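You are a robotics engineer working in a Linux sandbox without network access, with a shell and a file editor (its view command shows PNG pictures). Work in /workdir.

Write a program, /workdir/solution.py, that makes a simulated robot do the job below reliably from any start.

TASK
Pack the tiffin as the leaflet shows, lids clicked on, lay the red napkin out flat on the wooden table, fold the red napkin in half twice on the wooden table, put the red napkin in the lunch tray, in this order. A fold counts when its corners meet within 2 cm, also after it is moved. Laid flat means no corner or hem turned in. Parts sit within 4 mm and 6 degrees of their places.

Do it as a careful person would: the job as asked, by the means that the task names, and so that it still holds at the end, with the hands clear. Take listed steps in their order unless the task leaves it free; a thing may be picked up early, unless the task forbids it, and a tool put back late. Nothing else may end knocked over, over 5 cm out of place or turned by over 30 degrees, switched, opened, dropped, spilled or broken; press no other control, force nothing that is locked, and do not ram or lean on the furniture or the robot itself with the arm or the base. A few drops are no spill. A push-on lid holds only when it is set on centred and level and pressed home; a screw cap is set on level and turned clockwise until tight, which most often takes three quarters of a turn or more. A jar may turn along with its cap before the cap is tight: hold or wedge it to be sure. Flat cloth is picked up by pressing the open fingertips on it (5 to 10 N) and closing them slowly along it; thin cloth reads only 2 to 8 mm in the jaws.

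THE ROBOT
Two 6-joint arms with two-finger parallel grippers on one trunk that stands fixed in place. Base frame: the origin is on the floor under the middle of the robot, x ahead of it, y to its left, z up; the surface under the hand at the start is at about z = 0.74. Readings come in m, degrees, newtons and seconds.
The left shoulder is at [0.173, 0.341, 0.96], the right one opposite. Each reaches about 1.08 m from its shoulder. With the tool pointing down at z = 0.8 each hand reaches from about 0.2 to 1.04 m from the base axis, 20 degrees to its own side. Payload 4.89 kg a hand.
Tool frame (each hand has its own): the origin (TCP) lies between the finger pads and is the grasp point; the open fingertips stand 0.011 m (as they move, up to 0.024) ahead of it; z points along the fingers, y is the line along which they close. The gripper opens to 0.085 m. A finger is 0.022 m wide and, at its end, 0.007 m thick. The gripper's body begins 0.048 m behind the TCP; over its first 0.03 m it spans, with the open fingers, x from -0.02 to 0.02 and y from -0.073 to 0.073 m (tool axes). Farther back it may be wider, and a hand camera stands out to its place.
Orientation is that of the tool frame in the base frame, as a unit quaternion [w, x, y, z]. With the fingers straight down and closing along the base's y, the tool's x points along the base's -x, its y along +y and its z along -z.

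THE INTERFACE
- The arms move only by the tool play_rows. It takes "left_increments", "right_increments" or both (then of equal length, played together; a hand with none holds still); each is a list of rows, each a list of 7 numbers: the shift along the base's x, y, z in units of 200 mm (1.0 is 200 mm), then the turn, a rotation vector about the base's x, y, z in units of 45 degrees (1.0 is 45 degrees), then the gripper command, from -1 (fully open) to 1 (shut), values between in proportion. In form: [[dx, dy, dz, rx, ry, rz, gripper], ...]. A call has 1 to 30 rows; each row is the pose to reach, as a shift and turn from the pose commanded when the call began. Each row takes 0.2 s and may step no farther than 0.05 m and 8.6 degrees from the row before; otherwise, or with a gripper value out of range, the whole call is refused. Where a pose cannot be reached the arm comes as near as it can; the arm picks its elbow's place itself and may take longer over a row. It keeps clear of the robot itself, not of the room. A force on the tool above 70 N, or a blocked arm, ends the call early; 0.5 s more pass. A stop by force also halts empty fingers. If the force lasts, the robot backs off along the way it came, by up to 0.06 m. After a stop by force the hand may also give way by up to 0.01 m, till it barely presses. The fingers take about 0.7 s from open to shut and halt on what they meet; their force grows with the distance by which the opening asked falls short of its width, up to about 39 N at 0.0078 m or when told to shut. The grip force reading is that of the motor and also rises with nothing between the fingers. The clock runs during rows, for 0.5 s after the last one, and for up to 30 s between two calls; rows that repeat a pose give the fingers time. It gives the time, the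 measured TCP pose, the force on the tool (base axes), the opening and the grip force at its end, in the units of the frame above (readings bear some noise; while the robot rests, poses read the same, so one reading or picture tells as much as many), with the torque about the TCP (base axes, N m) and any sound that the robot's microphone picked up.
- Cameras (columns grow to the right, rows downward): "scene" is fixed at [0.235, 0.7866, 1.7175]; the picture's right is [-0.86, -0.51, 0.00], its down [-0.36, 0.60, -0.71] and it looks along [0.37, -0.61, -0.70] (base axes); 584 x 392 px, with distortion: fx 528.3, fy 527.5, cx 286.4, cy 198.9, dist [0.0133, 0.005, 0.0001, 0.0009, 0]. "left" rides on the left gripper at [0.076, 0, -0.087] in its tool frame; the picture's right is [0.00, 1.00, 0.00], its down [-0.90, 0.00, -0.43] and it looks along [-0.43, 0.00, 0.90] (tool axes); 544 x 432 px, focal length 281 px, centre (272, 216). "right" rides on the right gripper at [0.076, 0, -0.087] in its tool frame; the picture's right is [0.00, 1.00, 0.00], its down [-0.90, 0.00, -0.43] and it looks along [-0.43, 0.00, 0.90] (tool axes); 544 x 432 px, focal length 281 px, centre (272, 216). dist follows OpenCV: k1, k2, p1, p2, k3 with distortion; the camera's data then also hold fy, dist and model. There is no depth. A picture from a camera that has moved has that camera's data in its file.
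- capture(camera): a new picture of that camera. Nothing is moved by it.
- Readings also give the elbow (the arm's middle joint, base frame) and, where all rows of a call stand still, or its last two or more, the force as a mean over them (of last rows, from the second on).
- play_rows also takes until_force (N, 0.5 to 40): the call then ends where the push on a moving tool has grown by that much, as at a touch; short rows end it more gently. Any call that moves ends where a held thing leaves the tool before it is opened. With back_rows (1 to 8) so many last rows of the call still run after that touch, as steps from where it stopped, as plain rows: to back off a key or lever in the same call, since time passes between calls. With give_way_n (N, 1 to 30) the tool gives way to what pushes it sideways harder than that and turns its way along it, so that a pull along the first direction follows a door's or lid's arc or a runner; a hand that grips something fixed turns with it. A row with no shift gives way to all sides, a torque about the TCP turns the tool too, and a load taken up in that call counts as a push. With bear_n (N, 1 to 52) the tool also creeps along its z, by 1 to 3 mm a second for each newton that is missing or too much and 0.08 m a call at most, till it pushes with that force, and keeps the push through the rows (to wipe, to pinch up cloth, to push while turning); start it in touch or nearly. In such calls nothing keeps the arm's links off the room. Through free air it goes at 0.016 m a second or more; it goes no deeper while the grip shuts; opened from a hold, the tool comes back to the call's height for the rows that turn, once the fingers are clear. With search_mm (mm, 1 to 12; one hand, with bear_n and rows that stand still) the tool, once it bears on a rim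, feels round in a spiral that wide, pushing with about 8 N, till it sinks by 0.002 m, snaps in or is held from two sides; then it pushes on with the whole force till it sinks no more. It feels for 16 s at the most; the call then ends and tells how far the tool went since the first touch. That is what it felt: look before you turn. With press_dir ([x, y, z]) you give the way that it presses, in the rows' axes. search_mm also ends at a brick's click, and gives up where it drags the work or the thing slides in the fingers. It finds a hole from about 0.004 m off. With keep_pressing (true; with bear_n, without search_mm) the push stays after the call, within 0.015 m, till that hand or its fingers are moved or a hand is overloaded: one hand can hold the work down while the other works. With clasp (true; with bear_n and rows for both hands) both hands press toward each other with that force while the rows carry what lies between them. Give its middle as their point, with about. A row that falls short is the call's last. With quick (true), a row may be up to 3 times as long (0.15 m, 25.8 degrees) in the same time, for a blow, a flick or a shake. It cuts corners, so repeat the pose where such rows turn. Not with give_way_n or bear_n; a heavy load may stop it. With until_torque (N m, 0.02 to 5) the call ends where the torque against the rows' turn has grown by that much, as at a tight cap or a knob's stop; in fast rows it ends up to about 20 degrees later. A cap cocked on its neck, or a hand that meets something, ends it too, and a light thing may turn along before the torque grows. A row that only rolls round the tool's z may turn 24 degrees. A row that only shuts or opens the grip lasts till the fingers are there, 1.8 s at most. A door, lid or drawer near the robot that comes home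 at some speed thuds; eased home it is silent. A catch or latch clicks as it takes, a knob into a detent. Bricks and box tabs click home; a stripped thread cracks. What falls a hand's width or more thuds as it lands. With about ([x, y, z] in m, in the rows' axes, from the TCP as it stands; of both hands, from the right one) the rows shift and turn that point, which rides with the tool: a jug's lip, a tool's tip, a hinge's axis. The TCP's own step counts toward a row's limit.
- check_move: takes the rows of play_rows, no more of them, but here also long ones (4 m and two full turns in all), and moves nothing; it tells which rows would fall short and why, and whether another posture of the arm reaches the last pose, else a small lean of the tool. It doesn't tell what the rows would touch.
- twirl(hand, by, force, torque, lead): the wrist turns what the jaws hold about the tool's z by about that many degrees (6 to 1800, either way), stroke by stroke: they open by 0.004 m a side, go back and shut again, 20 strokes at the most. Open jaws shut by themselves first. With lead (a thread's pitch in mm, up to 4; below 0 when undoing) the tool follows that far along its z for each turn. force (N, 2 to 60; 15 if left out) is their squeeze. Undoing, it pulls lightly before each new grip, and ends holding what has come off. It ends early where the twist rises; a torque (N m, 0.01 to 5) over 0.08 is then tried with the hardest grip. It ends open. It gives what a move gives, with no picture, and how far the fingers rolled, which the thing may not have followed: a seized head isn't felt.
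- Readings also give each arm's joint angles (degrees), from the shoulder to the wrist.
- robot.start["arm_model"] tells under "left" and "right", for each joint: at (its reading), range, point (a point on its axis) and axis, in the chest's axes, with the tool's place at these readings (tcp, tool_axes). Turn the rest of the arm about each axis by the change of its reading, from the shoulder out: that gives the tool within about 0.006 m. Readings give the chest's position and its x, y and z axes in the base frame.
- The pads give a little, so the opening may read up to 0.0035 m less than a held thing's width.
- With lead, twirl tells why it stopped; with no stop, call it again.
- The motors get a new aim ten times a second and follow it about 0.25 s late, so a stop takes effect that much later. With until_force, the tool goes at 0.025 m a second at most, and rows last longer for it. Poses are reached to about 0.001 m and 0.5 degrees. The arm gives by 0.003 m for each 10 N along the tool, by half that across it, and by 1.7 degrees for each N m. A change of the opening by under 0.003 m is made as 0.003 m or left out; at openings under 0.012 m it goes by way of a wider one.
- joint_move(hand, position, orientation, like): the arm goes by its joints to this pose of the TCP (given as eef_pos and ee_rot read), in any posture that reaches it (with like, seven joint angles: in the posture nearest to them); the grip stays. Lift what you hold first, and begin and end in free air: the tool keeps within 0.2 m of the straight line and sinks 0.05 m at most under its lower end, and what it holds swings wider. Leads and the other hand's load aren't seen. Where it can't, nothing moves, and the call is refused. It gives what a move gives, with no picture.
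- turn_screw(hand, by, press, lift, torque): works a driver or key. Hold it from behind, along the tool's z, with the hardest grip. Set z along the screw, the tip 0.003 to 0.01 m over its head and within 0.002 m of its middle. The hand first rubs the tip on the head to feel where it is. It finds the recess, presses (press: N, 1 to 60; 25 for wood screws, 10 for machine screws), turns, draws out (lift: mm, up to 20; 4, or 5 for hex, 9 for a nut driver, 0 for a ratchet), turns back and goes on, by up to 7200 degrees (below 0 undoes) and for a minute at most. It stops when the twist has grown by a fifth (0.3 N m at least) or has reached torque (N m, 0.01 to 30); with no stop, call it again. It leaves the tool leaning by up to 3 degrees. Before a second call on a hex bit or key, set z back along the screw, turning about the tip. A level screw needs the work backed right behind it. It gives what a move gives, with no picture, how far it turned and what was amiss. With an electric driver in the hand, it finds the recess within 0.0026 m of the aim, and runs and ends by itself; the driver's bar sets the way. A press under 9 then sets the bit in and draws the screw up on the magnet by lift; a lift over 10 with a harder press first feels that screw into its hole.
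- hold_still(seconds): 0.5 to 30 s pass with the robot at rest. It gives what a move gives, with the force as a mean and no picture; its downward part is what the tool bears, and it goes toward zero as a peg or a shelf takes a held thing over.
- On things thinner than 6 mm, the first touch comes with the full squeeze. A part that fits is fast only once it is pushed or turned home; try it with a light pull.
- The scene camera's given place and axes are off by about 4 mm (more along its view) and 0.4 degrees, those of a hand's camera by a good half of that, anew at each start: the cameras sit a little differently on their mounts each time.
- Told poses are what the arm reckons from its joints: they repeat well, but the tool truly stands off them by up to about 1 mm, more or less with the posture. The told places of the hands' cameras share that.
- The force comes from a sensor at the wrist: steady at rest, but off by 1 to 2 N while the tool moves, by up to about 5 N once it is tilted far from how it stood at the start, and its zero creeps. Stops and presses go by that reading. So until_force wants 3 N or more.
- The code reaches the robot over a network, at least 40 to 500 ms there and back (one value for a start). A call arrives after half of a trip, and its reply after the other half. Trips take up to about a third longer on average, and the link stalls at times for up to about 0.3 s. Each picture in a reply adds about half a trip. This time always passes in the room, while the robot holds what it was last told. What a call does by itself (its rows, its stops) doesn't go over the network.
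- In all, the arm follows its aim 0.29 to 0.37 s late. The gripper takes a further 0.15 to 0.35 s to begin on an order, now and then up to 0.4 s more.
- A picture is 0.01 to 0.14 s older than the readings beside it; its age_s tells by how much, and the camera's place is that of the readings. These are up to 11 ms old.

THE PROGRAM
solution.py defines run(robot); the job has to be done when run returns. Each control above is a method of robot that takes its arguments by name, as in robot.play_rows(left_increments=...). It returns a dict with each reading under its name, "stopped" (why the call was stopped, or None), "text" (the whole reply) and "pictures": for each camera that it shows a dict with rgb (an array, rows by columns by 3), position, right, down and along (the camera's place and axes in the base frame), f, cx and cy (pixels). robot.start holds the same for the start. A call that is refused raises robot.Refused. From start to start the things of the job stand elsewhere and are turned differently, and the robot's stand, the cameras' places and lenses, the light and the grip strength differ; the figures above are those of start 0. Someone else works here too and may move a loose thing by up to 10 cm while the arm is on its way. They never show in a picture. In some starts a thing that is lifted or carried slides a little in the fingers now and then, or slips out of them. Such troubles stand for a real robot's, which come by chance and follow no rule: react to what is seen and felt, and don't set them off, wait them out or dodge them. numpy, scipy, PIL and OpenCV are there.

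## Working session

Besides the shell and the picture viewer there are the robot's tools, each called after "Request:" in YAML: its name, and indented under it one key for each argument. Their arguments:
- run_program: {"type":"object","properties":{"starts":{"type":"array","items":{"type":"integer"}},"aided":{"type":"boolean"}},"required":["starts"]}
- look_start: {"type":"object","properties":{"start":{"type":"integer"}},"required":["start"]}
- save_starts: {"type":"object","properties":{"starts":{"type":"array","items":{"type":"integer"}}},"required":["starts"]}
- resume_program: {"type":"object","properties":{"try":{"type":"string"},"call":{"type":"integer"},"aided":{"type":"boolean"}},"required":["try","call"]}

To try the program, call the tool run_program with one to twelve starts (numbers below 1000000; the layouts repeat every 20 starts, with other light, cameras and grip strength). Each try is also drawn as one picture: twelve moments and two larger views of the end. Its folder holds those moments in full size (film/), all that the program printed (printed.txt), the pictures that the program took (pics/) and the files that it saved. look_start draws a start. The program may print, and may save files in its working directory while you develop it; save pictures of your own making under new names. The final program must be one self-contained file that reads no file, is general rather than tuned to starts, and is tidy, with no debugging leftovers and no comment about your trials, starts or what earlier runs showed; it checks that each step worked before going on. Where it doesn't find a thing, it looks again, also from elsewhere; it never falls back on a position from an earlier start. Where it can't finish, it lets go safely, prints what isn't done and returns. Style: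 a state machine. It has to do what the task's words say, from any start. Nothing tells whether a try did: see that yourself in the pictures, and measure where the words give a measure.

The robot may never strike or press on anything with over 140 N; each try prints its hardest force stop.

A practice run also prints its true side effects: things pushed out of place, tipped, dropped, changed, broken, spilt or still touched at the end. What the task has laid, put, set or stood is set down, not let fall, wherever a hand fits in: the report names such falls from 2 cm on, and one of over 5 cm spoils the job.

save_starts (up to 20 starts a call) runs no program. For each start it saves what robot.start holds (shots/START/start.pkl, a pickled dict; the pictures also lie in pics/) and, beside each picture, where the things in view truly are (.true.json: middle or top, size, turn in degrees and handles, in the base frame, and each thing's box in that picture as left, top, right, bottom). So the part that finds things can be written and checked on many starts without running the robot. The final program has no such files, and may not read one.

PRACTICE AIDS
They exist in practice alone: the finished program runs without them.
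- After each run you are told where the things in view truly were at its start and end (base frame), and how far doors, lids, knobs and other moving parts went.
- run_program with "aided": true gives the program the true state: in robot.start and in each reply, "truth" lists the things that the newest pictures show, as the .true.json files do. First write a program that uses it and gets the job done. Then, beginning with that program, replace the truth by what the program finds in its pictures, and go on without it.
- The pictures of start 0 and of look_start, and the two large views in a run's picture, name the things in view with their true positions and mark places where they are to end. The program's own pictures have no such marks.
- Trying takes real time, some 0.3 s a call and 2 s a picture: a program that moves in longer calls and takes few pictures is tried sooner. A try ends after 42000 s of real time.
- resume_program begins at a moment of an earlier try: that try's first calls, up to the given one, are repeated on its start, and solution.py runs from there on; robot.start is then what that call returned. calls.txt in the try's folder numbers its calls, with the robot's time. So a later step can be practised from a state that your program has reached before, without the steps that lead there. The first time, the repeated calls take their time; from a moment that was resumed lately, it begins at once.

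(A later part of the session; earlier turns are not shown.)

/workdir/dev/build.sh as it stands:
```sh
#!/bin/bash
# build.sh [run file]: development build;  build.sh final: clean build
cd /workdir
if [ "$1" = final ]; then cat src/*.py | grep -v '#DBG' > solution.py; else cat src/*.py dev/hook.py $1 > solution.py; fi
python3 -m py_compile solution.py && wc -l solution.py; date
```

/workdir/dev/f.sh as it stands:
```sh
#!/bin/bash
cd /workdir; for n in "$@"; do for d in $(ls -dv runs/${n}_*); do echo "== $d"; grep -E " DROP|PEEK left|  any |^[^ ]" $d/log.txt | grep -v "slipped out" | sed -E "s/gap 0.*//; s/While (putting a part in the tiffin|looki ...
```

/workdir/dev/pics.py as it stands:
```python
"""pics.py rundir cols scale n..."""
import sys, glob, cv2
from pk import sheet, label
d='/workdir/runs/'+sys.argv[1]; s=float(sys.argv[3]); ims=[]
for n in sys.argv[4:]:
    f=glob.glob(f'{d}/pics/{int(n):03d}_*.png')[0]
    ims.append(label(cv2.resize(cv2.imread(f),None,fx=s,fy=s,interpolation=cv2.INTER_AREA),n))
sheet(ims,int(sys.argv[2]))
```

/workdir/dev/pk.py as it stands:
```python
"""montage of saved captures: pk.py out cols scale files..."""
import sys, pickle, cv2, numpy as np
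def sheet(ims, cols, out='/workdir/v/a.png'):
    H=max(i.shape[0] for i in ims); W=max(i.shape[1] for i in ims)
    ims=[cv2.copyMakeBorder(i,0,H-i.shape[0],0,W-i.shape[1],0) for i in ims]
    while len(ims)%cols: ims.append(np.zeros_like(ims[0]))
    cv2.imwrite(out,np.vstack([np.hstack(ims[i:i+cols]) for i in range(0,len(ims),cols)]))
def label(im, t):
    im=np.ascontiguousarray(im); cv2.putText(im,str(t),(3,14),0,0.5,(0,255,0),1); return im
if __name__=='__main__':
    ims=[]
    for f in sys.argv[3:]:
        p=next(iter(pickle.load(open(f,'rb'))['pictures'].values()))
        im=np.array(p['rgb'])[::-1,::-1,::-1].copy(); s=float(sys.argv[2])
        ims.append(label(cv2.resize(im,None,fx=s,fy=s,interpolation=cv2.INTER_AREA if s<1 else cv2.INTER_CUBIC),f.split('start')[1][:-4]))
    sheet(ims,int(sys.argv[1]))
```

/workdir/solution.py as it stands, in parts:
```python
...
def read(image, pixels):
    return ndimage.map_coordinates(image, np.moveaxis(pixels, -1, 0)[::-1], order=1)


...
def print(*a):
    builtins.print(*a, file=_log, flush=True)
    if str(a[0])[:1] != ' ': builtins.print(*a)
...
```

Request:
run_program:
  starts: [1,5,9,0,2,6]
  aided: true

```text
start 1: the program ran to its end; ended at 339 s after 162 calls; force stops 0; side effects: none; picture: runs/103_start1/film.png
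truly, at the start (base frame, m): bottom tiffin tin middle [0.576, 0.119, 0.771], turned -90.0 degrees; mini mayo tub middle [0.446, 0.218, 0.762], turned -34.0 degrees; cooling ring middle [0.581, 0.251, 0.758], turned -90.0 degrees; cutlet tin middle [0.714, 0.119, 0.773], turned -90.0 degrees; white tub lid middle [0.471, 0.113, 0.755], turned 20.0 degrees; tiffin lid middle [0.714, 0.249, 0.765], turned -90.0 degrees; red napkin middle [0.634, -0.143, 0.754], its own corners [[0.801, -0.059, 0.741], [0.794, -0.238, 0.744], [0.469, -0.228, 0.741], [0.473, -0.063, 0.742]], 40% lying open; wooden table top [0.793, -0.145, 0.74], turned -90.0 degrees; lunch tray top [0.591, -0.473, 0.744], turned -90.0 degrees; tiffin board middle [0.606, 0.183, 0.744], turned -90.0 degrees; lunch tray middle [0.591, -0.473, 0.749], turned -90.0 degrees; tiffin leaflet middle [0.981, -0.025, 0.873], turned -90.0 degrees
truly, at the end (base frame, m): bottom tiffin tin middle [0.577, 0.119, 0.771], turned -90.0 degrees; cutlet tin middle [0.577, 0.12, 0.812], turned -9.0 degrees; tiffin lid middle [0.714, 0.249, 0.765], turned -90.0 degrees; red napkin middle [0.634, -0.143, 0.754], its own corners [[0.801, -0.059, 0.741], [0.794, -0.238, 0.744], [0.469, -0.228, 0.741], [0.473, -0.063, 0.742]], 40% lying open; lunch tray top [0.591, -0.473, 0.744], turned -90.0 degrees; tiffin board middle [0.606, 0.183, 0.744], turned -90.0 degrees; lunch tray middle [0.591, -0.473, 0.749], turned -90.0 degrees; tiffin leaflet middle [0.981, -0.025, 0.873], turned -90.0 degrees
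While putting a part in the tiffin: the cutlet tin slipped out of the fingers
REACHED

start 5: the program ran to its end; ended at 345 s after 185 calls; force stops 0; side effects: none; picture: runs/103_start5/film.png
truly, at the start (base frame, m): bottom tiffin tin middle [0.726, 0.277, 0.771], turned -90.0 degrees; mini mayo tub middle [0.581, 0.424, 0.759], turned 161.0 degrees; cooling ring middle [0.731, 0.409, 0.758], turned -90.0 degrees; cutlet tin middle [0.864, 0.277, 0.773], turned -90.0 degrees; white tub lid middle [0.592, 0.307, 0.755], turned -14.0 degrees; tiffin lid middle [0.864, 0.407, 0.765], turned -90.0 degrees; red napkin middle [0.784, 0.007, 0.754], its own corners [[0.951, 0.091, 0.741], [0.944, -0.089, 0.744], [0.619, -0.078, 0.741], [0.623, 0.087, 0.742]], 40% lying open; wooden table top [0.942, 0.005, 0.74], turned -90.0 degrees; lunch tray top [0.741, -0.323, 0.744], turned -90.0 degrees; lunch tray middle [0.741, -0.323, 0.749], turned -90.0 degrees; tiffin board middle [0.756, 0.341, 0.744], turned -90.0 degrees
truly, at the end (base frame, m): bottom tiffin tin middle [0.726, 0.277, 0.771], turned -90.0 degrees; cutlet tin middle [0.726, 0.278, 0.812], turned -10.0 degrees; tiffin lid middle [0.864, 0.407, 0.765], turned -90.0 degrees; red napkin middle [0.784, 0.007, 0.754], its own corners [[0.951, 0.091, 0.741], [0.944, -0.089, 0.744], [0.619, -0.078, 0.741], [0.623, 0.087, 0.742]], 40% lying open; wooden table top [0.942, 0.005, 0.74], turned -90.0 degrees; lunch tray top [0.741, -0.323, 0.744], turned -90.0 degrees; tiffin board middle [0.756, 0.341, 0.744], turned -90.0 degrees; lunch tray middle [0.741, -0.323, 0.749], turned -90.0 degrees; tiffin leaflet middle [1.131, 0.125, 0.873], turned -90.0 degrees
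While putting a part in the tiffin: the cutlet tin slipped out of the fingers
REACHED

start 9: the program crashed; ended at 198 s after 124 calls; force stops 0; side effects: tiffin high is still touched; picture: runs/103_start9/film.png
truly, at the start (base frame, m): bottom tiffin tin middle [0.526, 0.319, 0.771], turned -90.0 degrees; mini mayo tub middle [0.425, 0.401, 0.762], turned -75.0 degrees; cooling ring middle [0.531, 0.451, 0.758], turned -90.0 degrees; cutlet tin middle [0.664, 0.319, 0.773], turned -90.0 degrees; white tub lid middle [0.389, 0.257, 0.751], turned -57.0 degrees; tiffin lid middle [0.664, 0.449, 0.765], turned -90.0 degrees; red napkin middle [0.584, 0.057, 0.754], its own corners [[0.751, 0.141, 0.741], [0.744, -0.039, 0.744], [0.419, -0.028, 0.741], [0.423, 0.137, 0.742]], 40% lying open; wooden table top [0.742, 0.055, 0.74], turned -90.0 degrees; lunch tray top [0.541, -0.273, 0.744], turned -90.0 degrees; tiffin board middle [0.556, 0.383, 0.744], turned -90.0 degrees; lunch tray middle [0.541, -0.273, 0.749], turned -90.0 degrees; tiffin leaflet middle [0.931, 0.175, 0.873], turned -90.0 degrees
truly, at the end (base frame, m): bottom tiffin tin middle [0.497, 0.328, 0.771], turned -90.0 degrees; mini mayo tub middle [0.499, 0.327, 0.766], turned -74.0 degrees; cooling ring middle [0.497, 0.329, 0.762], turned -90.0 degrees; cutlet tin middle [0.599, 0.33, 0.878], turned -105.0 degrees; white tub lid middle [0.499, 0.327, 0.779], turned -59.0 degrees; tiffin lid middle [0.664, 0.449, 0.765], turned -90.0 degrees; red napkin middle [0.584, 0.057, 0.754], its own corners [[0.751, 0.141, 0.741], [0.744, -0.039, 0.744], [0.419, -0.028, 0.741], [0.423, 0.137, 0.742]], 40% lying open; wooden table top [0.742, 0.055, 0.74], turned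 -90.0 degrees; lunch tray top [0.541, -0.273, 0.744], turned -90.0 degrees; tiffin board middle [0.556, 0.383, 0.744], turned -90.0 degrees; lunch tray middle [0.541, -0.273, 0.749], turned -90.0 degrees; tiffin leaflet middle [0.937, 0.175, 0.873], turned -91.0 degrees
Traceback (most recent call last):
  File "solution.py", line 2129, in run
    try: _run(robot)
         ~~~~^^^^^^^
  File "solution.py", line 2011, in run
    state = getattr(job, state.name.lower())()
  File "solution.py", line 1909, in put_part
    self.tiffin.put(self.part(), self.failures[self.part()])
    ~~~~~~~~~~~~~~~^^^^^^^^^^^^^^^^^^^^^^^^^^^^^^^^^^^^^^^^^
  File "solution.py", line 1196, in put
    self.insert(part, 0.0013 * toward(137 * failures) * (failures > 2))
    ~~~~~~~~~~~^^^^^^^^^^^^^^^^^^^^^^^^^^^^^^^^^^^^^^^^^^^^^^^^^^^^^^^^
  File "solution.py", line 1099, in insert
    if not self.lower_into_place(part, nudge):
           ~~~~~~~~~~~~~~~~~~~~~^^^^^^^^^^^^^
  File "solution.py", line 1076, in lower_into_place
    self.carry(goal)
    ~~~~~~~~~~^^^^^^
  File "solution.py", line 2109, in carry
    rig.feel({LEFT: self.carrying(at(spot_, 0.79), r)}); assert self.in_hand().centre[2] < 0.82; print(' PEEK left at', self.in_hand().centre * 1000); rig.grip([LEFT], 0.03, rows=3)
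                                                                ^^^^^^^^^^^^^^^^^^^^^^^^^^^^^^^
AssertionError

start 0: the program ran to its end; ended at 195 s after 111 calls; force stops 0; side effects: none; picture: runs/103_start0/film.png
truly, at the start (base frame, m): bottom tiffin tin middle [0.676, 0.269, 0.771], turned -90.0 degrees; mini mayo tub middle [0.575, 0.343, 0.762], turned 104.0 degrees; cooling ring middle [0.681, 0.401, 0.758], turned -90.0 degrees; cutlet tin middle [0.814, 0.269, 0.773], turned -90.0 degrees; white tub lid middle [0.556, 0.26, 0.755], turned -48.0 degrees; tiffin lid middle [0.814, 0.399, 0.765], turned -90.0 degrees; red napkin middle [0.734, 0.007, 0.754], its own corners [[0.901, 0.091, 0.741], [0.894, -0.089, 0.744], [0.569, -0.078, 0.741], [0.573, 0.087, 0.742]], 40% lying open; wooden table top [0.892, 0.005, 0.74], turned -90.0 degrees; lunch tray top [0.665, -0.324, 0.744], turned -89.0 degrees; lunch tray middle [0.665, -0.324, 0.749], turned -89.0 degrees
truly, at the end (base frame, m): bottom tiffin tin middle [0.676, 0.269, 0.771], turned -90.0 degrees; mini mayo tub middle [0.575, 0.343, 0.762], turned 104.0 degrees; cooling ring middle [0.681, 0.401, 0.758], turned -90.0 degrees; cutlet tin middle [0.677, 0.268, 0.812], turned -66.0 degrees; white tub lid middle [0.556, 0.26, 0.755], turned -48.0 degrees; tiffin lid middle [0.814, 0.399, 0.765], turned -90.0 degrees; red napkin middle [0.734, 0.007, 0.754], its own corners [[0.901, 0.091, 0.741], [0.894, -0.089, 0.744], [0.569, -0.078, 0.741], [0.573, 0.087, 0.742]], 40% lying open; lunch tray top [0.665, -0.324, 0.744], turned -89.0 degrees; tiffin board middle [0.706, 0.333, 0.744], turned -90.0 degrees; lunch tray middle [0.665, -0.324, 0.749], turned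 -89.0 degrees; tiffin leaflet middle [1.081, 0.125, 0.873], turned -90.0 degrees
While putting a part in the tiffin: the cutlet tin slipped out of the fingers
While putting a part in the tiffin: the cutlet tin slipped out of the fingers
REACHED

start 2: the program ran to its end; ended at 531 s after 262 calls; force stops 0; side effects: none; picture: runs/103_start2/film.png
truly, at the start (base frame, m): bottom tiffin tin middle [0.626, 0.169, 0.771], turned -90.0 degrees; mini mayo tub middle [0.539, 0.349, 0.762], turned -172.0 degrees; cooling ring middle [0.631, 0.301, 0.758], turned -90.0 degrees; cutlet tin middle [0.764, 0.169, 0.773], turned -90.0 degrees; white tub lid middle [0.492, 0.264, 0.755], turned -20.0 degrees; tiffin lid middle [0.764, 0.299, 0.765], turned -90.0 degrees; red napkin middle [0.684, -0.093, 0.754], its own corners [[0.851, -0.009, 0.741], [0.844, -0.188, 0.744], [0.519, -0.178, 0.741], [0.523, -0.013, 0.742]], 40% lying open; lunch tray top [0.641, -0.423, 0.744], turned -90.0 degrees; tiffin board middle [0.656, 0.233, 0.744], turned -90.0 degrees; lunch tray middle [0.641, -0.423, 0.749], turned -90.0 degrees
truly, at the end (base frame, m): bottom tiffin tin middle [0.626, 0.169, 0.771], turned -90.0 degrees; mini mayo tub middle [0.539, 0.349, 0.762], turned -172.0 degrees; cooling ring middle [0.631, 0.301, 0.758], turned -90.0 degrees; cutlet tin middle [0.626, 0.168, 0.812], turned -90.0 degrees; white tub lid middle [0.492, 0.264, 0.755], turned -20.0 degrees; tiffin lid middle [0.711, 0.277, 0.768], turned 0.0 degrees; red napkin middle [0.684, -0.093, 0.754], its own corners [[0.851, -0.009, 0.741], [0.844, -0.188, 0.744], [0.519, -0.178, 0.741], [0.523, -0.013, 0.742]], 40% lying open; lunch tray top [0.641, -0.423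, 0.744], turned -90.0 degrees; lunch tray middle [0.641, -0.423, 0.749], turned -90.0 degrees; tiffin board middle [0.656, 0.233, 0.744], turned -90.0 degrees
While putting a part in the tiffin: the tiffin lid slipped out of the fingers
While looking at a part: the tiffin lid is not to be seen
While looking at a part: the tiffin lid is not to be seen
While looking at a part: the tiffin lid is not to be seen
While looking at a part: the tiffin lid is not to be seen
STOPPED LOOK_ROUND

start 6: the program ran to its end; ended at 569 s after 291 calls; force stops 0; side effects: none; picture: runs/103_start6/film.png
truly, at the start (base frame, m): bottom tiffin tin middle [0.626, 0.219, 0.771], turned -90.0 degrees; mini mayo tub middle [0.507, 0.302, 0.762], turned -4.0 degrees; cooling ring middle [0.631, 0.351, 0.758], turned -90.0 degrees; cutlet tin middle [0.764, 0.219, 0.773], turned -90.0 degrees; white tub lid middle [0.507, 0.149, 0.752], turned -59.0 degrees; tiffin lid middle [0.764, 0.349, 0.765], turned -90.0 degrees; red napkin middle [0.684, -0.043, 0.754], its own corners [[0.851, 0.041, 0.741], [0.844, -0.139, 0.744], [0.519, -0.128, 0.741], [0.523, 0.037, 0.742]], 40% lying open; wooden table top [0.842, -0.045, 0.74], turned -90.0 degrees; lunch tray top [0.641, -0.373, 0.744], turned -90.0 degrees; tiffin board middle [0.656, 0.283, 0.744], turned -90.0 degrees; lunch tray middle [0.641, -0.373, 0.749], turned -90.0 degrees; tiffin leaflet middle [1.031, 0.075, 0.873], turned -90.0 degrees
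truly, at the end (base frame, m): bottom tiffin tin middle [0.626, 0.219, 0.771], turned -90.0 degrees; mini mayo tub middle [0.507, 0.302, 0.762], turned -4.0 degrees; cooling ring middle [0.631, 0.351, 0.758], turned -90.0 degrees; cutlet tin middle [0.626, 0.218, 0.812], turned -90.0 degrees; white tub lid middle [0.507, 0.149, 0.752], turned -59.0 degrees; tiffin lid middle [0.731, 0.316, 0.768], turned -7.0 degrees; red napkin middle [0.684, -0.043, 0.754], its own corners [[0.851, 0.041, 0.741], [0.844, -0.139, 0.744], [0.519, -0.128, 0.741], [0.523, 0.037, 0.742]], 40% lying open; lunch tray top [0.641, -0.373, 0.744], turned -90.0 degrees; lunch tray middle [0.641, -0.373, 0.749], turned -90.0 degrees; tiffin board middle [0.656, 0.283, 0.744], turned -90.0 degrees
While putting a part in the tiffin: the cutlet tin slipped out of the fingers
While putting a part in the tiffin: the tiffin lid slipped out of the fingers
While looking at a part: the tiffin lid is not to be seen
While looking at a part: the tiffin lid is not to be seen
While looking at a part: the tiffin lid is not to be seen
While looking at a part: the tiffin lid is not to be seen
STOPPED LOOK_ROUND
```

```bash
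cd /workdir && dev/f.sh 103
```

```text
== runs/103_start0
 DROP cutlet tin d=69 [-59. 45. 65.] 17 call 32; any tilt 17.5 share 0.86 ERR [-0.1 1.2 0.1] truetilt 17; PEEK left 0) ; any tilt 1.1 share 0.92 ERR [-0.7 -0.1 -1.6] truetilt 0;REACHED;
== runs/103_start1
 PEEK left at [510.4 233.1 801.6]; DROP cutlet tin d=93 [-71. 91. 52.] 90 call 115; any tilt 88.1 share 0.57 ERR [ 1.9 2.3 -1. ] truetilt 90; PEEK left 0) ;REACHED;
== runs/103_start2
 DROP tiffin lid d=56 [ 86. 108. 20.] 149 call 52;: the tiffin lid is not to be seen;: the tiffin lid is not to be seen;: the tiffin lid is not to be seen;: the tiffin lid is not to be seen;STOPPED LOOK_ROUND;
== runs/103_start5
 PEEK left at [658.9 390.1 801.6]; DROP cutlet tin d=62 [-72. 91. 52.] 90 call 126; any tilt 89.9 share 0.61 ERR [0.4 1.3 2.4] truetilt 90; PEEK left 0) ;REACHED;
== runs/103_start6
 any tilt 3.1 share 0.90 ERR [ 0. 0.4 -2. ] truetilt 0; DROP tiffin lid d=62 [104. 98. 20.] 149 call 81;: the tiffin lid is not to be seen;: the tiffin lid is not to be seen;: the tiffin lid is not to be seen;: the tiffin lid is not to be seen;STOPPED LOOK_ROUND;
== runs/103_start9
 PEEK left 0) ;
```

```bash
cd /workdir && dev/build.sh final && grep -nE "DBG|_truth|peek|report\(|open\(|pickle" solution.py; python3 -m pyflakes solution.py 2>&1 | head; python3 - <<'EOF'
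import ast, re
s = open('solution.py').read(); t = ast.parse(s)
names = [n.name for n in ast.walk(t) if isinstance(n, (ast.FunctionDef, ast.ClassDef))] + [x.id for n in t.body if isinstance(n, ast.Assign) for tg in n.targets for x in ast.walk(tg) if isinstance(x, ast.Name)]
print([n for n in names if len(re.findall(r'\b' + n + r'\b', s, re.I)) < 2], max(map(len, s.splitlines())))
EOF
cp solution.py dev/solution_104.py; cp -r src dev/src_104
```

```text
1983 solution.py
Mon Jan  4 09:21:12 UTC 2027
python3.13: No module named pyflakes
[] 143
```

Request:
run_program:
  starts: [264,265,266,267,268,269,270,271,272,273,274,275]

```text
start 264: the program ran to its end; ended at 836 s after 432 calls; force stops 0; side effects: none; picture: runs/104_start264/film.png
truly, at the start (base frame, m): bottom tiffin tin middle [0.724, 0.168, 0.771], turned -91.0 degrees; mini mayo tub middle [0.609, 0.326, 0.762], turned 130.0 degrees; cooling ring middle [0.732, 0.3, 0.758], turned -91.0 degrees; cutlet tin middle [0.862, 0.166, 0.773], turned -91.0 degrees; white tub lid middle [0.597, 0.097, 0.751], turned -172.0 degrees; tiffin lid middle [0.864, 0.296, 0.765], turned -91.0 degrees; red napkin middle [0.784, -0.093, 0.754], its own corners [[0.951, -0.009, 0.741], [0.944, -0.189, 0.744], [0.619, -0.178, 0.741], [0.623, -0.013, 0.742]], 40% lying open; wooden table top [0.942, -0.095, 0.74], turned -90.0 degrees; lunch tray top [0.741, -0.423, 0.744], turned -90.0 degrees; tiffin board middle [0.755, 0.232, 0.744], turned -91.0 degrees
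truly, at the end (base frame, m): bottom tiffin tin middle [0.724, 0.168, 0.771], turned -91.0 degrees; cutlet tin middle [0.725, 0.167, 0.812], turned -92.0 degrees; tiffin lid middle [0.725, 0.167, 0.847], turned -93.0 degrees; red napkin middle [0.745, -0.424, 0.746], its own corners [[0.664, -0.512, 0.749], [0.663, -0.515, 0.745], [0.663, -0.51, 0.746], [0.66, -0.511, 0.748]], 27% lying open; wooden table top [0.942, -0.095, 0.74], turned -90.0 degrees; lunch tray top [0.741, -0.423, 0.744], turned -90.0 degrees; lunch tray middle [0.741, -0.423, 0.749], turned -90.0 degrees; tiffin board middle [0.755, 0.232, 0.744], turned -91.0 degrees
While putting a part in the tiffin: the tiffin lid is not between the fingers
While putting a part in the tiffin: the tiffin lid slipped out of the fingers

start 265: the program ran to its end; ended at 625 s after 367 calls; force stops 0; side effects: none; picture: runs/104_start265/film.png
truly, at the start (base frame, m): bottom tiffin tin middle [0.726, 0.277, 0.771], turned -90.0 degrees; mini mayo tub middle [0.581, 0.424, 0.759], turned 161.0 degrees; cooling ring middle [0.731, 0.409, 0.758], turned -90.0 degrees; cutlet tin middle [0.864, 0.277, 0.773], turned -90.0 degrees; white tub lid middle [0.592, 0.307, 0.755], turned -14.0 degrees; tiffin lid middle [0.864, 0.407, 0.765], turned -90.0 degrees; red napkin middle [0.784, 0.007, 0.754], its own corners [[0.951, 0.091, 0.741], [0.944, -0.089, 0.744], [0.619, -0.078, 0.741], [0.623, 0.087, 0.742]], 40% lying open; wooden table top [0.942, 0.005, 0.74], turned -90.0 degrees; lunch tray top [0.741, -0.323, 0.744], turned -90.0 degrees; lunch tray middle [0.741, -0.323, 0.749], turned -90.0 degrees; tiffin board middle [0.756, 0.341, 0.744], turned -90.0 degrees
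truly, at the end (base frame, m): bottom tiffin tin middle [0.727, 0.277, 0.771], turned -90.0 degrees; cutlet tin middle [0.726, 0.276, 0.812], turned -90.0 degrees; tiffin lid middle [0.726, 0.276, 0.847], turned -90.0 degrees; red napkin middle [0.741, -0.32, 0.747], its own corners [[0.661, -0.407, 0.748], [0.654, -0.401, 0.745], [0.659, -0.403, 0.745], [0.654, -0.409, 0.748]], 26% lying open; wooden table top [0.942, 0.005, 0.74], turned -90.0 degrees; lunch tray top [0.741, -0.323, 0.744], turned -90.0 degrees; lunch tray middle [0.741, -0.323, 0.749], turned -90.0 degrees; tiffin board middle [0.756, 0.341, 0.744], turned -90.0 degrees

start 266: the program ran to its end; ended at 741 s after 381 calls; force stops 0; side effects: none; picture: runs/104_start266/film.png
truly, at the start (base frame, m): bottom tiffin tin middle [0.626, 0.219, 0.771], turned -90.0 degrees; mini mayo tub middle [0.507, 0.302, 0.762], turned -4.0 degrees; cooling ring middle [0.631, 0.351, 0.758], turned -90.0 degrees; cutlet tin middle [0.764, 0.219, 0.773], turned -90.0 degrees; white tub lid middle [0.507, 0.149, 0.752], turned -59.0 degrees; tiffin lid middle [0.764, 0.349, 0.765], turned -90.0 degrees; red napkin middle [0.684, -0.043, 0.754], its own corners [[0.851, 0.041, 0.741], [0.844, -0.139, 0.744], [0.519, -0.128, 0.741], [0.523, 0.037, 0.742]], 40% lying open; wooden table top [0.842, -0.045, 0.74], turned -90.0 degrees; lunch tray top [0.641, -0.373, 0.744], turned -90.0 degrees; lunch tray middle [0.641, -0.373, 0.749], turned -90.0 degrees; tiffin board middle [0.656, 0.283, 0.744], turned -90.0 degrees
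truly, at the end (base frame, m): bottom tiffin tin middle [0.627, 0.219, 0.771], turned -90.0 degrees; cutlet tin middle [0.627, 0.219, 0.812], turned -89.0 degrees; tiffin lid middle [0.627, 0.219, 0.847], turned -90.0 degrees; red napkin middle [0.64, -0.372, 0.746], its own corners [[0.564, -0.462, 0.749], [0.552, -0.458, 0.745], [0.555, -0.457, 0.746], [0.556, -0.457, 0.749]], 26% lying open; wooden table top [0.842, -0.045, 0.74], turned -90.0 degrees; lunch tray top [0.641, -0.373, 0.744], turned -90.0 degrees; lunch tray middle [0.641, -0.373, 0.749], turned -90.0 degrees; tiffin board middle [0.656, 0.283, 0.744], turned -90.0 degrees

start 267: the program ran to its end; ended at 652 s after 385 calls; force stops 0; side effects: none; picture: runs/104_start267/film.png
truly, at the start (base frame, m): bottom tiffin tin middle [0.623, 0.177, 0.771], turned -90.0 degrees; mini mayo tub middle [0.519, 0.22, 0.762], turned -166.0 degrees; cooling ring middle [0.628, 0.309, 0.758], turned -90.0 degrees; cutlet tin middle [0.761, 0.177, 0.773], turned -90.0 degrees; white tub lid middle [0.524, 0.099, 0.751], turned 71.0 degrees; tiffin lid middle [0.761, 0.307, 0.765], turned -90.0 degrees; red napkin middle [0.684, -0.093, 0.754], its own corners [[0.851, -0.009, 0.741], [0.844, -0.189, 0.744], [0.519, -0.178, 0.741], [0.523, -0.013, 0.742]], 40% lying open; wooden table top [0.842, -0.095, 0.74], turned -90.0 degrees; lunch tray top [0.619, -0.427, 0.744], turned -92.0 degrees; tiffin board middle [0.653, 0.241, 0.744], turned -90.0 degrees; lunch tray middle [0.619, -0.427, 0.749], turned -92.0 degrees
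truly, at the end (base frame, m): bottom tiffin tin middle [0.624, 0.176, 0.771], turned -90.0 degrees; cutlet tin middle [0.624, 0.175, 0.812], turned -90.0 degrees; tiffin lid middle [0.624, 0.175, 0.847], turned -90.0 degrees; red napkin middle [0.619, -0.428, 0.746], its own corners [[0.539, -0.513, 0.748], [0.53, -0.514, 0.745], [0.532, -0.511, 0.746], [0.533, -0.51, 0.748]], 26% lying open; wooden table top [0.842, -0.095, 0.74], turned -90.0 degrees; lunch tray top [0.619, -0.427, 0.744], turned -92.0 degrees; lunch tray middle [0.619, -0.427, 0.749], turned -92.0 degrees; tiffin board middle [0.653, 0.241, 0.744], turned -90.0 degrees
While putting a part in the tiffin: the tiffin lid is not between the fingers

start 268: the program ran to its end; ended at 662 s after 375 calls; force stops 0; side effects: none; picture: runs/104_start268/film.png
truly, at the start (base frame, m): bottom tiffin tin middle [0.626, 0.169, 0.771], turned -90.0 degrees; mini mayo tub middle [0.48, 0.306, 0.759], turned 49.0 degrees; cooling ring middle [0.631, 0.301, 0.758], turned -90.0 degrees; cutlet tin middle [0.764, 0.169, 0.773], turned -90.0 degrees; white tub lid middle [0.511, 0.089, 0.751], turned 173.0 degrees; tiffin lid middle [0.764, 0.299, 0.765], turned -90.0 degrees; red napkin middle [0.684, -0.093, 0.754], its own corners [[0.851, -0.009, 0.741], [0.844, -0.189, 0.744], [0.519, -0.178, 0.741], [0.523, -0.013, 0.742]], 40% lying open; wooden table top [0.842, -0.095, 0.74], turned -90.0 degrees; lunch tray top [0.641, -0.423, 0.744], turned -90.0 degrees; lunch tray middle [0.641, -0.423, 0.749], turned -90.0 degrees; tiffin board middle [0.656, 0.233, 0.744], turned -90.0 degrees
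truly, at the end (base frame, m): bottom tiffin tin middle [0.627, 0.169, 0.771], turned -90.0 degrees; cutlet tin middle [0.626, 0.168, 0.812], turned -90.0 degrees; tiffin lid middle [0.626, 0.168, 0.847], turned -90.0 degrees; red napkin middle [0.642, -0.424, 0.746], its own corners [[0.56, -0.51, 0.748], [0.555, -0.511, 0.745], [0.556, -0.51, 0.746], [0.558, -0.508, 0.748]], 25% lying open; wooden table top [0.842, -0.095, 0.74], turned -90.0 degrees; lunch tray top [0.641, -0.423, 0.744], turned -90.0 degrees; lunch tray middle [0.641, -0.423, 0.749], turned -90.0 degrees; tiffin board middle [0.656, 0.233, 0.744], turned -90.0 degrees

start 269: the program ran to its end; ended at 747 s after 368 calls; force stops 0; side effects: none; picture: runs/104_start269/film.png
truly, at the start (base frame, m): bottom tiffin tin middle [0.526, 0.319, 0.771], turned -90.0 degrees; mini mayo tub middle [0.425, 0.401, 0.762], turned -75.0 degrees; cooling ring middle [0.531, 0.451, 0.758], turned -90.0 degrees; cutlet tin middle [0.664, 0.319, 0.773], turned -90.0 degrees; white tub lid middle [0.389, 0.257, 0.751], turned -57.0 degrees; tiffin lid middle [0.664, 0.449, 0.765], turned -90.0 degrees; red napkin middle [0.584, 0.057, 0.754], its own corners [[0.751, 0.141, 0.741], [0.744, -0.038, 0.744], [0.419, -0.028, 0.741], [0.423, 0.137, 0.742]], 40% lying open; wooden table top [0.742, 0.055, 0.74], turned -90.0 degrees; lunch tray top [0.541, -0.273, 0.744], turned -90.0 degrees; tiffin board middle [0.556, 0.383, 0.744], turned -90.0 degrees; tiffin leaflet middle [0.931, 0.175, 0.873], turned -90.0 degrees; lunch tray middle [0.541, -0.273, 0.749], turned -90.0 degrees
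truly, at the end (base frame, m): red napkin middle [0.54, -0.276, 0.746], its own corners [[0.458, -0.363, 0.748], [0.454, -0.362, 0.745], [0.454, -0.36, 0.746], [0.452, -0.356, 0.748]], 26% lying open; wooden table top [0.742, 0.055, 0.74], turned -90.0 degrees; lunch tray top [0.541, -0.273, 0.744], turned -90.0 degrees; lunch tray middle [0.541, -0.273, 0.749], turned -90.0 degrees

start 270: the program ran to its end; ended at 785 s after 434 calls; force stops 0; side effects: none; picture: runs/104_start270/film.png
truly, at the start (base frame, m): bottom tiffin tin middle [0.607, 0.177, 0.768], turned 86.0 degrees; mini mayo tub middle [0.529, 0.447, 0.76], turned 50.0 degrees; cooling ring middle [0.679, 0.405, 0.758], turned -89.0 degrees; cutlet tin middle [0.813, 0.274, 0.773], turned -89.0 degrees; white tub lid middle [0.575, 0.286, 0.755], turned -89.0 degrees; tiffin lid middle [0.812, 0.404, 0.765], turned -89.0 degrees; red napkin middle [0.734, 0.007, 0.754], its own corners [[0.901, 0.091, 0.741], [0.894, -0.089, 0.744], [0.569, -0.078, 0.741], [0.573, 0.087, 0.742]], 40% lying open; wooden table top [0.892, 0.005, 0.74], turned -90.0 degrees; lunch tray top [0.691, -0.323, 0.744], turned -90.0 degrees; tiffin board middle [0.705, 0.337, 0.744], turned -89.0 degrees; lunch tray middle [0.691, -0.323, 0.749], turned -90.0 degrees
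truly, at the end (base frame, m): bottom tiffin tin middle [0.68, 0.273, 0.771], turned 87.0 degrees; cutlet tin middle [0.68, 0.273, 0.812], turned -90.0 degrees; tiffin lid middle [0.68, 0.273, 0.847], turned -89.0 degrees; red napkin middle [0.691, -0.327, 0.746], its own corners [[0.61, -0.413, 0.748], [0.603, -0.412, 0.745], [0.603, -0.41, 0.746], [0.605, -0.411, 0.748]], 26% lying open; wooden table top [0.892, 0.005, 0.74], turned -90.0 degrees; lunch tray top [0.691, -0.323, 0.744], turned -90.0 degrees; lunch tray middle [0.691, -0.323, 0.749], turned -90.0 degrees; tiffin board middle [0.705, 0.337, 0.744], turned -89.0 degrees
While putting a part in the tiffin: the bottom tin no longer stands where it did
While putting a part in the tiffin: the cooling ring is not between the fingers

start 271: the program ran to its end; ended at 724 s after 369 calls; force stops 0; side effects: none; picture: runs/104_start271/film.png
truly, at the start (base frame, m): bottom tiffin tin middle [0.577, 0.216, 0.771], turned -87.0 degrees; mini mayo tub middle [0.472, 0.372, 0.762], turned -89.0 degrees; cooling ring middle [0.576, 0.348, 0.758], turned -87.0 degrees; cutlet tin middle [0.715, 0.223, 0.773], turned -87.0 degrees; white tub lid middle [0.438, 0.252, 0.754], turned 176.0 degrees; tiffin lid middle [0.709, 0.353, 0.765], turned -87.0 degrees; red napkin middle [0.634, -0.043, 0.754], its own corners [[0.801, 0.041, 0.741], [0.794, -0.139, 0.744], [0.469, -0.128, 0.741], [0.473, 0.037, 0.742]], 40% lying open; wooden table top [0.792, -0.045, 0.74], turned -90.0 degrees; lunch tray top [0.591, -0.373, 0.744], turned -90.0 degrees; lunch tray middle [0.591, -0.373, 0.749], turned -90.0 degrees; tiffin board middle [0.604, 0.282, 0.744], turned -87.0 degrees
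truly, at the end (base frame, m): bottom tiffin tin middle [0.526, 0.24, 0.771], turned -87.0 degrees; cutlet tin middle [0.526, 0.239, 0.812], turned -87.0 degrees; tiffin lid middle [0.526, 0.239, 0.847], turned -87.0 degrees; red napkin middle [0.589, -0.377, 0.746], its own corners [[0.506, -0.465, 0.749], [0.502, -0.46, 0.745], [0.503, -0.462, 0.745], [0.504, -0.462, 0.748]], 26% lying open; wooden table top [0.792, -0.045, 0.74], turned -90.0 degrees; lunch tray top [0.591, -0.373, 0.744], turned -90.0 degrees; lunch tray middle [0.591, -0.373, 0.749], turned -90.0 degrees; tiffin board middle [0.604, 0.282, 0.744], turned -87.0 degrees

start 272: the program ran to its end; ended at 718 s after 374 calls; force stops 0; side effects: none; picture: runs/104_start272/film.png
truly, at the start (base frame, m): bottom tiffin tin middle [0.626, 0.319, 0.771], turned -90.0 degrees; mini mayo tub middle [0.482, 0.408, 0.76], turned -43.0 degrees; cooling ring middle [0.631, 0.451, 0.758], turned -90.0 degrees; cutlet tin middle [0.764, 0.319, 0.773], turned -90.0 degrees; white tub lid middle [0.526, 0.333, 0.755], turned -90.0 degrees; tiffin lid middle [0.764, 0.449, 0.765], turned -90.0 degrees; red napkin middle [0.684, 0.057, 0.754], its own corners [[0.851, 0.141, 0.741], [0.844, -0.039, 0.744], [0.519, -0.028, 0.741], [0.523, 0.137, 0.742]], 40% lying open; wooden table top [0.842, 0.055, 0.74], turned -90.0 degrees; lunch tray top [0.641, -0.273, 0.744], turned -90.0 degrees; lunch tray middle [0.641, -0.273, 0.749], turned -90.0 degrees; tiffin board middle [0.656, 0.383, 0.744], turned -90.0 degrees
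truly, at the end (base frame, m): bottom tiffin tin middle [0.627, 0.319, 0.771], turned -90.0 degrees; cutlet tin middle [0.628, 0.319, 0.812], turned -90.0 degrees; tiffin lid middle [0.628, 0.319, 0.847], turned -90.0 degrees; red napkin middle [0.637, -0.271, 0.746], its own corners [[0.561, -0.362, 0.747], [0.549, -0.357, 0.745], [0.55, -0.355, 0.746], [0.553, -0.356, 0.748]], 26% lying open; wooden table top [0.842, 0.055, 0.74], turned -90.0 degrees; lunch tray top [0.641, -0.273, 0.744], turned -90.0 degrees; lunch tray middle [0.641, -0.273, 0.749], turned -90.0 degrees; tiffin board middle [0.656, 0.383, 0.744], turned -90.0 degrees
While putting a part in the tiffin: the tub lid is not between the fingers

start 273: the program ran to its end; ended at 127 s after 132 calls; force stops 0; side effects: none; picture: runs/104_start273/film.png
truly, at the start (base frame, m): bottom tiffin tin middle [0.576, 0.219, 0.771], turned -90.0 degrees; mini mayo tub middle [0.432, 0.317, 0.76], turned -93.0 degrees; cooling ring middle [0.581, 0.351, 0.758], turned -90.0 degrees; cutlet tin middle [0.714, 0.219, 0.773], turned -90.0 degrees; white tub lid middle [0.464, 0.175, 0.755], turned -19.0 degrees; tiffin lid middle [0.714, 0.349, 0.765], turned -90.0 degrees; red napkin middle [0.634, -0.043, 0.754], its own corners [[0.801, 0.041, 0.741], [0.794, -0.139, 0.744], [0.469, -0.128, 0.741], [0.473, 0.037, 0.742]], 40% lying open; wooden table top [0.792, -0.045, 0.74], turned -90.0 degrees; lunch tray top [0.577, -0.374, 0.744], turned -90.0 degrees; tiffin board middle [0.606, 0.283, 0.744], turned -90.0 degrees; lunch tray middle [0.577, -0.374, 0.749], turned -90.0 degrees; tiffin leaflet middle [0.981, 0.075, 0.873], turned -90.0 degrees
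truly, at the end (base frame, m): bottom tiffin tin middle [0.576, 0.219, 0.771], turned -90.0 degrees; mini mayo tub middle [0.432, 0.317, 0.76], turned -93.0 degrees; cooling ring middle [0.581, 0.351, 0.758], turned -90.0 degrees; cutlet tin middle [0.714, 0.219, 0.773], turned -90.0 degrees; white tub lid middle [0.464, 0.175, 0.755], turned -19.0 degrees; tiffin lid middle [0.714, 0.349, 0.765], turned -90.0 degrees; red napkin middle [0.634, -0.043, 0.754], its own corners [[0.801, 0.041, 0.741], [0.794, -0.139, 0.744], [0.469, -0.128, 0.741], [0.473, 0.037, 0.742]], 40% lying open; wooden table top [0.792, -0.045, 0.74], turned -90.0 degrees; lunch tray top [0.577, -0.374, 0.744], turned -90.0 degrees; tiffin board middle [0.606, 0.283, 0.744], turned -90.0 degrees; lunch tray middle [0.577, -0.374, 0.749], turned -90.0 degrees; tiffin leaflet middle [0.981, 0.075, 0.873], turned -90.0 degrees
While finding the parts: the board under the parts is not to be seen
While finding the parts: the board under the parts is not to be seen
While finding the parts: the board under the parts is not to be seen
While finding the parts: the board under the parts is not to be seen
While finding the parts: the board under the parts is not to be seen
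While finding the parts: the board under the parts is not to be seen
While finding the parts: the board under the parts is not to be seen
While finding the parts: the board under the parts is not to be seen
While finding the parts: the board under the parts is not to be seen
While finding the parts: the board under the parts is not to be seen
While finding the parts: the board under the parts is not to be seen
While finding the parts: the board under the parts is not to be seen
Not done: pack the tiffin, lay the napkin out flat, fold it once, fold it twice, put it in the tray

start 274: the program ran to its end; ended at 580 s after 357 calls; force stops 0; side effects: none; picture: runs/104_start274/film.png
truly, at the start (base frame, m): bottom tiffin tin middle [0.676, 0.269, 0.771], turned -90.0 degrees; mini mayo tub middle [0.549, 0.452, 0.762], turned -115.0 degrees; cooling ring middle [0.681, 0.401, 0.758], turned -90.0 degrees; cutlet tin middle [0.814, 0.269, 0.773], turned -90.0 degrees; white tub lid middle [0.582, 0.325, 0.755], turned 83.0 degrees; tiffin lid middle [0.814, 0.399, 0.765], turned -90.0 degrees; red napkin middle [0.734, 0.007, 0.754], its own corners [[0.901, 0.091, 0.741], [0.894, -0.089, 0.744], [0.569, -0.078, 0.741], [0.573, 0.087, 0.742]], 40% lying open; wooden table top [0.892, 0.005, 0.74], turned -90.0 degrees; lunch tray top [0.691, -0.323, 0.744], turned -90.0 degrees; lunch tray middle [0.691, -0.323, 0.749], turned -90.0 degrees; tiffin board middle [0.706, 0.333, 0.744], turned -90.0 degrees
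truly, at the end (base frame, m): bottom tiffin tin middle [0.677, 0.269, 0.771], turned -90.0 degrees; cutlet tin middle [0.676, 0.269, 0.812], turned -89.0 degrees; tiffin lid middle [0.676, 0.269, 0.847], turned -90.0 degrees; red napkin middle [0.689, -0.328, 0.746], its own corners [[0.607, -0.415, 0.748], [0.6, -0.412, 0.745], [0.599, -0.407, 0.746], [0.604, -0.41, 0.748]], 26% lying open; wooden table top [0.892, 0.005, 0.74], turned -90.0 degrees; lunch tray top [0.691, -0.323, 0.744], turned -90.0 degrees; lunch tray middle [0.691, -0.323, 0.749], turned -90.0 degrees; tiffin board middle [0.706, 0.333, 0.744], turned -90.0 degrees
While looking at a part: the pictures of the tub lid do not agree

start 275: the program ran to its end; ended at 613 s after 363 calls; force stops 0; side effects: none; picture: runs/104_start275/film.png
truly, at the start (base frame, m): bottom tiffin tin middle [0.576, 0.169, 0.771], turned -90.0 degrees; mini mayo tub middle [0.438, 0.098, 0.759], turned -68.0 degrees; cooling ring middle [0.581, 0.301, 0.758], turned -90.0 degrees; cutlet tin middle [0.714, 0.169, 0.773], turned -90.0 degrees; white tub lid middle [0.478, 0.334, 0.755], turned 176.0 degrees; tiffin lid middle [0.714, 0.299, 0.765], turned -90.0 degrees; red napkin middle [0.634, -0.093, 0.754], its own corners [[0.801, -0.009, 0.741], [0.794, -0.189, 0.744], [0.469, -0.178, 0.741], [0.473, -0.013, 0.742]], 40% lying open; wooden table top [0.792, -0.095, 0.74], turned -90.0 degrees; lunch tray top [0.591, -0.423, 0.744], turned -90.0 degrees; lunch tray middle [0.591, -0.423, 0.749], turned -90.0 degrees; tiffin board middle [0.606, 0.233, 0.744], turned -90.0 degrees; tiffin leaflet middle [0.981, 0.025, 0.873], turned -90.0 degrees
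truly, at the end (base frame, m): bottom tiffin tin middle [0.577, 0.169, 0.771], turned -90.0 degrees; cutlet tin middle [0.578, 0.168, 0.812], turned -91.0 degrees; tiffin lid middle [0.578, 0.168, 0.847], turned -90.0 degrees; red napkin middle [0.593, -0.425, 0.746], its own corners [[0.507, -0.51, 0.748], [0.508, -0.511, 0.745], [0.51, -0.511, 0.746], [0.505, -0.509, 0.748]], 26% lying open; wooden table top [0.792, -0.095, 0.74], turned -90.0 degrees; lunch tray top [0.591, -0.423, 0.744], turned -90.0 degrees; lunch tray middle [0.591, -0.423, 0.749], turned -90.0 degrees; tiffin board middle [0.606, 0.233, 0.744], turned -90.0 degrees
```

```bash
cd /workdir && ls shots | sort -n | tr '\n' ' '; ls runs/104_start273/pics | head -6; cd dev; python3 pics.py 104_start273 3 0.7 1 2 3
```

```text
0 1 2 3 4 5 6 7 8 9 10 11 12 13 14 15 16 17 18 19 20 21 22 23 24 25 26 27 28 29 30 31 32 33 34 35 36 37 38 39 41 44 45 49 50 61 64 65 69 70 90 110 130 150 000_left.json
000_left.png
000_right.json
000_right.png
000_scene.json
000_scene.pngTraceback (most recent call last):
  File "/workdir/dev/pics.py", line 6, in <module>
    f=glob.glob(f'{d}/pics/{int(n):03d}_*.png')[0]
      ~~~~~~~~~~~~~~~~~~~~~~~~~~~~~~~~~~~~~~~~~^^^
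IndexError: list index out of range
```

View /workdir/v/a.png

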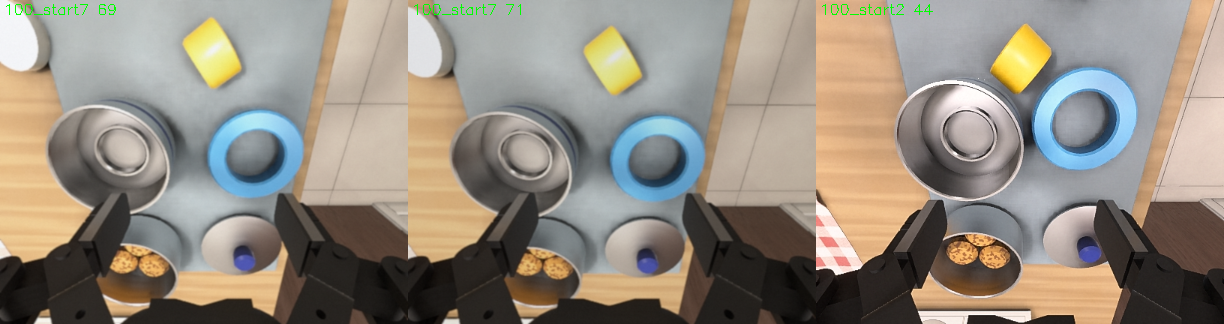

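```bash
cd /workdir && ls runs/104_start273/pics/*.png | head -9 | xargs -n1 basename | tr '\n' ' '; cat runs/104_start273/pics/$(ls runs/104_start273/pics | sed -n 7p); cd dev; python3 pics.py 104_start273 3 0.7 $(ls ../runs/104_start273/pics/*.png | sed -n '4,6p' | xargs -n1 basename | cut -c1-3 | sed 's/^0*//')
```

```text
000_left.png 000_right.png 000_scene.png 003_left.png 006_left.png 008_left.png 010_left.png 016_left.png 018_left.png {"position": [0.4439, 0.2686, 1.1874], "right": [-0.0, 1.0, -0.0016], "down": [0.9019, 0.0007, 0.432], "along": [0.432, -0.0015, -0.9019], "f": 281.0, "cx": 272.0, "cy": 216.0, "age_s": 0.017}
```

View /workdir/v/a.png

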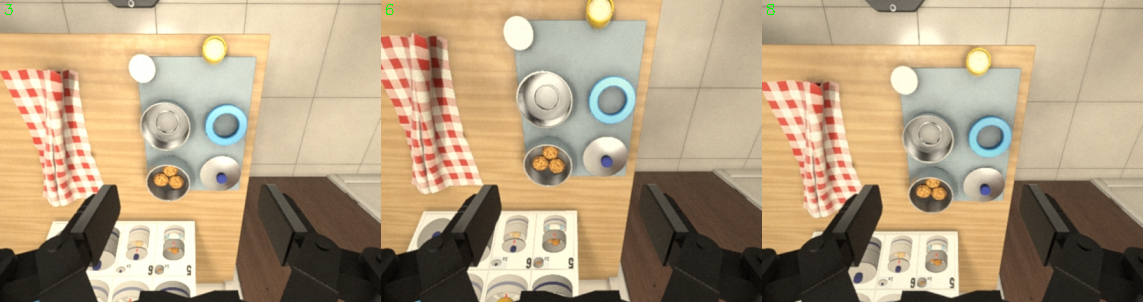

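```bash
cd /workdir/dev && cat > t17.py <<'EOF'
import glob, json, re, numpy as np, cv2
exec(''.join(l for f in sorted(glob.glob('../src/*.py')) for l in open(f) if '#DBG' not in l))
np.set_printoptions(precision=2, suppress=True, linewidth=200)
for f in ('003', '006'):
    c = cv2.imread(f'../runs/104_start273/pics/{f}_left.png')[::3, ::3, ::-1].reshape(-1, 3).astype(float); r, g, b = c.T
    w = c[(r > 120) & (r < 245) & (g > 0.68 * r) & (g < r) & (b > 0.35 * r) & (b < 0.85 * g)]
    print(len(w), np.median(w / w[:, :1], 0), np.histogram(w[:, 2] / w[:, 0], np.arange(0.36, 0.9, 0.03))[0])
im = cv2.imread('../runs/104_start273/pics/006_left.png')[:, :, ::-1].astype(float)
for n, (y, x) in dict(wood=(150, 160), board=(75, 280), floor=(80, 470)).items(): m = im[y-8:y+8, x-8:x+8].mean((0, 1)); print(n, m, m / m[0])
EOF
python3 t17.py; grep -n "colours(\|\.raw\|balanced" ../src/[f-h]*.py
```

```text
7833 [1.   0.86 0.67] [  22   13   13   18  245 1604  995  578  193  163  118  144  130 2509 1081    1    0    0]
10977 [1.   0.81 0.58] [  54   29   13   16  518 2289 2087 1578  462  277  268  144  117 2494  625    1    0    0]
wood [215.54 173.68 120.06] [1.   0.81 0.56]
board [193.24 199.48 186.8 ] [1.   1.03 0.97]
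floor [200.69 184.02 155.83] [1.   0.92 0.78]
../src/f_sheet.py:59:    colours = np.array([view.colours(grid, raw=True) for view in views])
../src/f_sheet.py:120:    now = orange(view.colours(sheet.grid[row - half:row + half, column - half:column + half], raw=True))
../src/f_sheet.py:142:    corners = patch_corners(grid, teal(view.colours(grid)))
../src/f_sheet.py:150:    plans = [view.colours(grid) for view in views]
../src/f_sheet.py:161:    r, g, b = np.moveaxis(view.colours(grid, raw=True), -1, 0)
```

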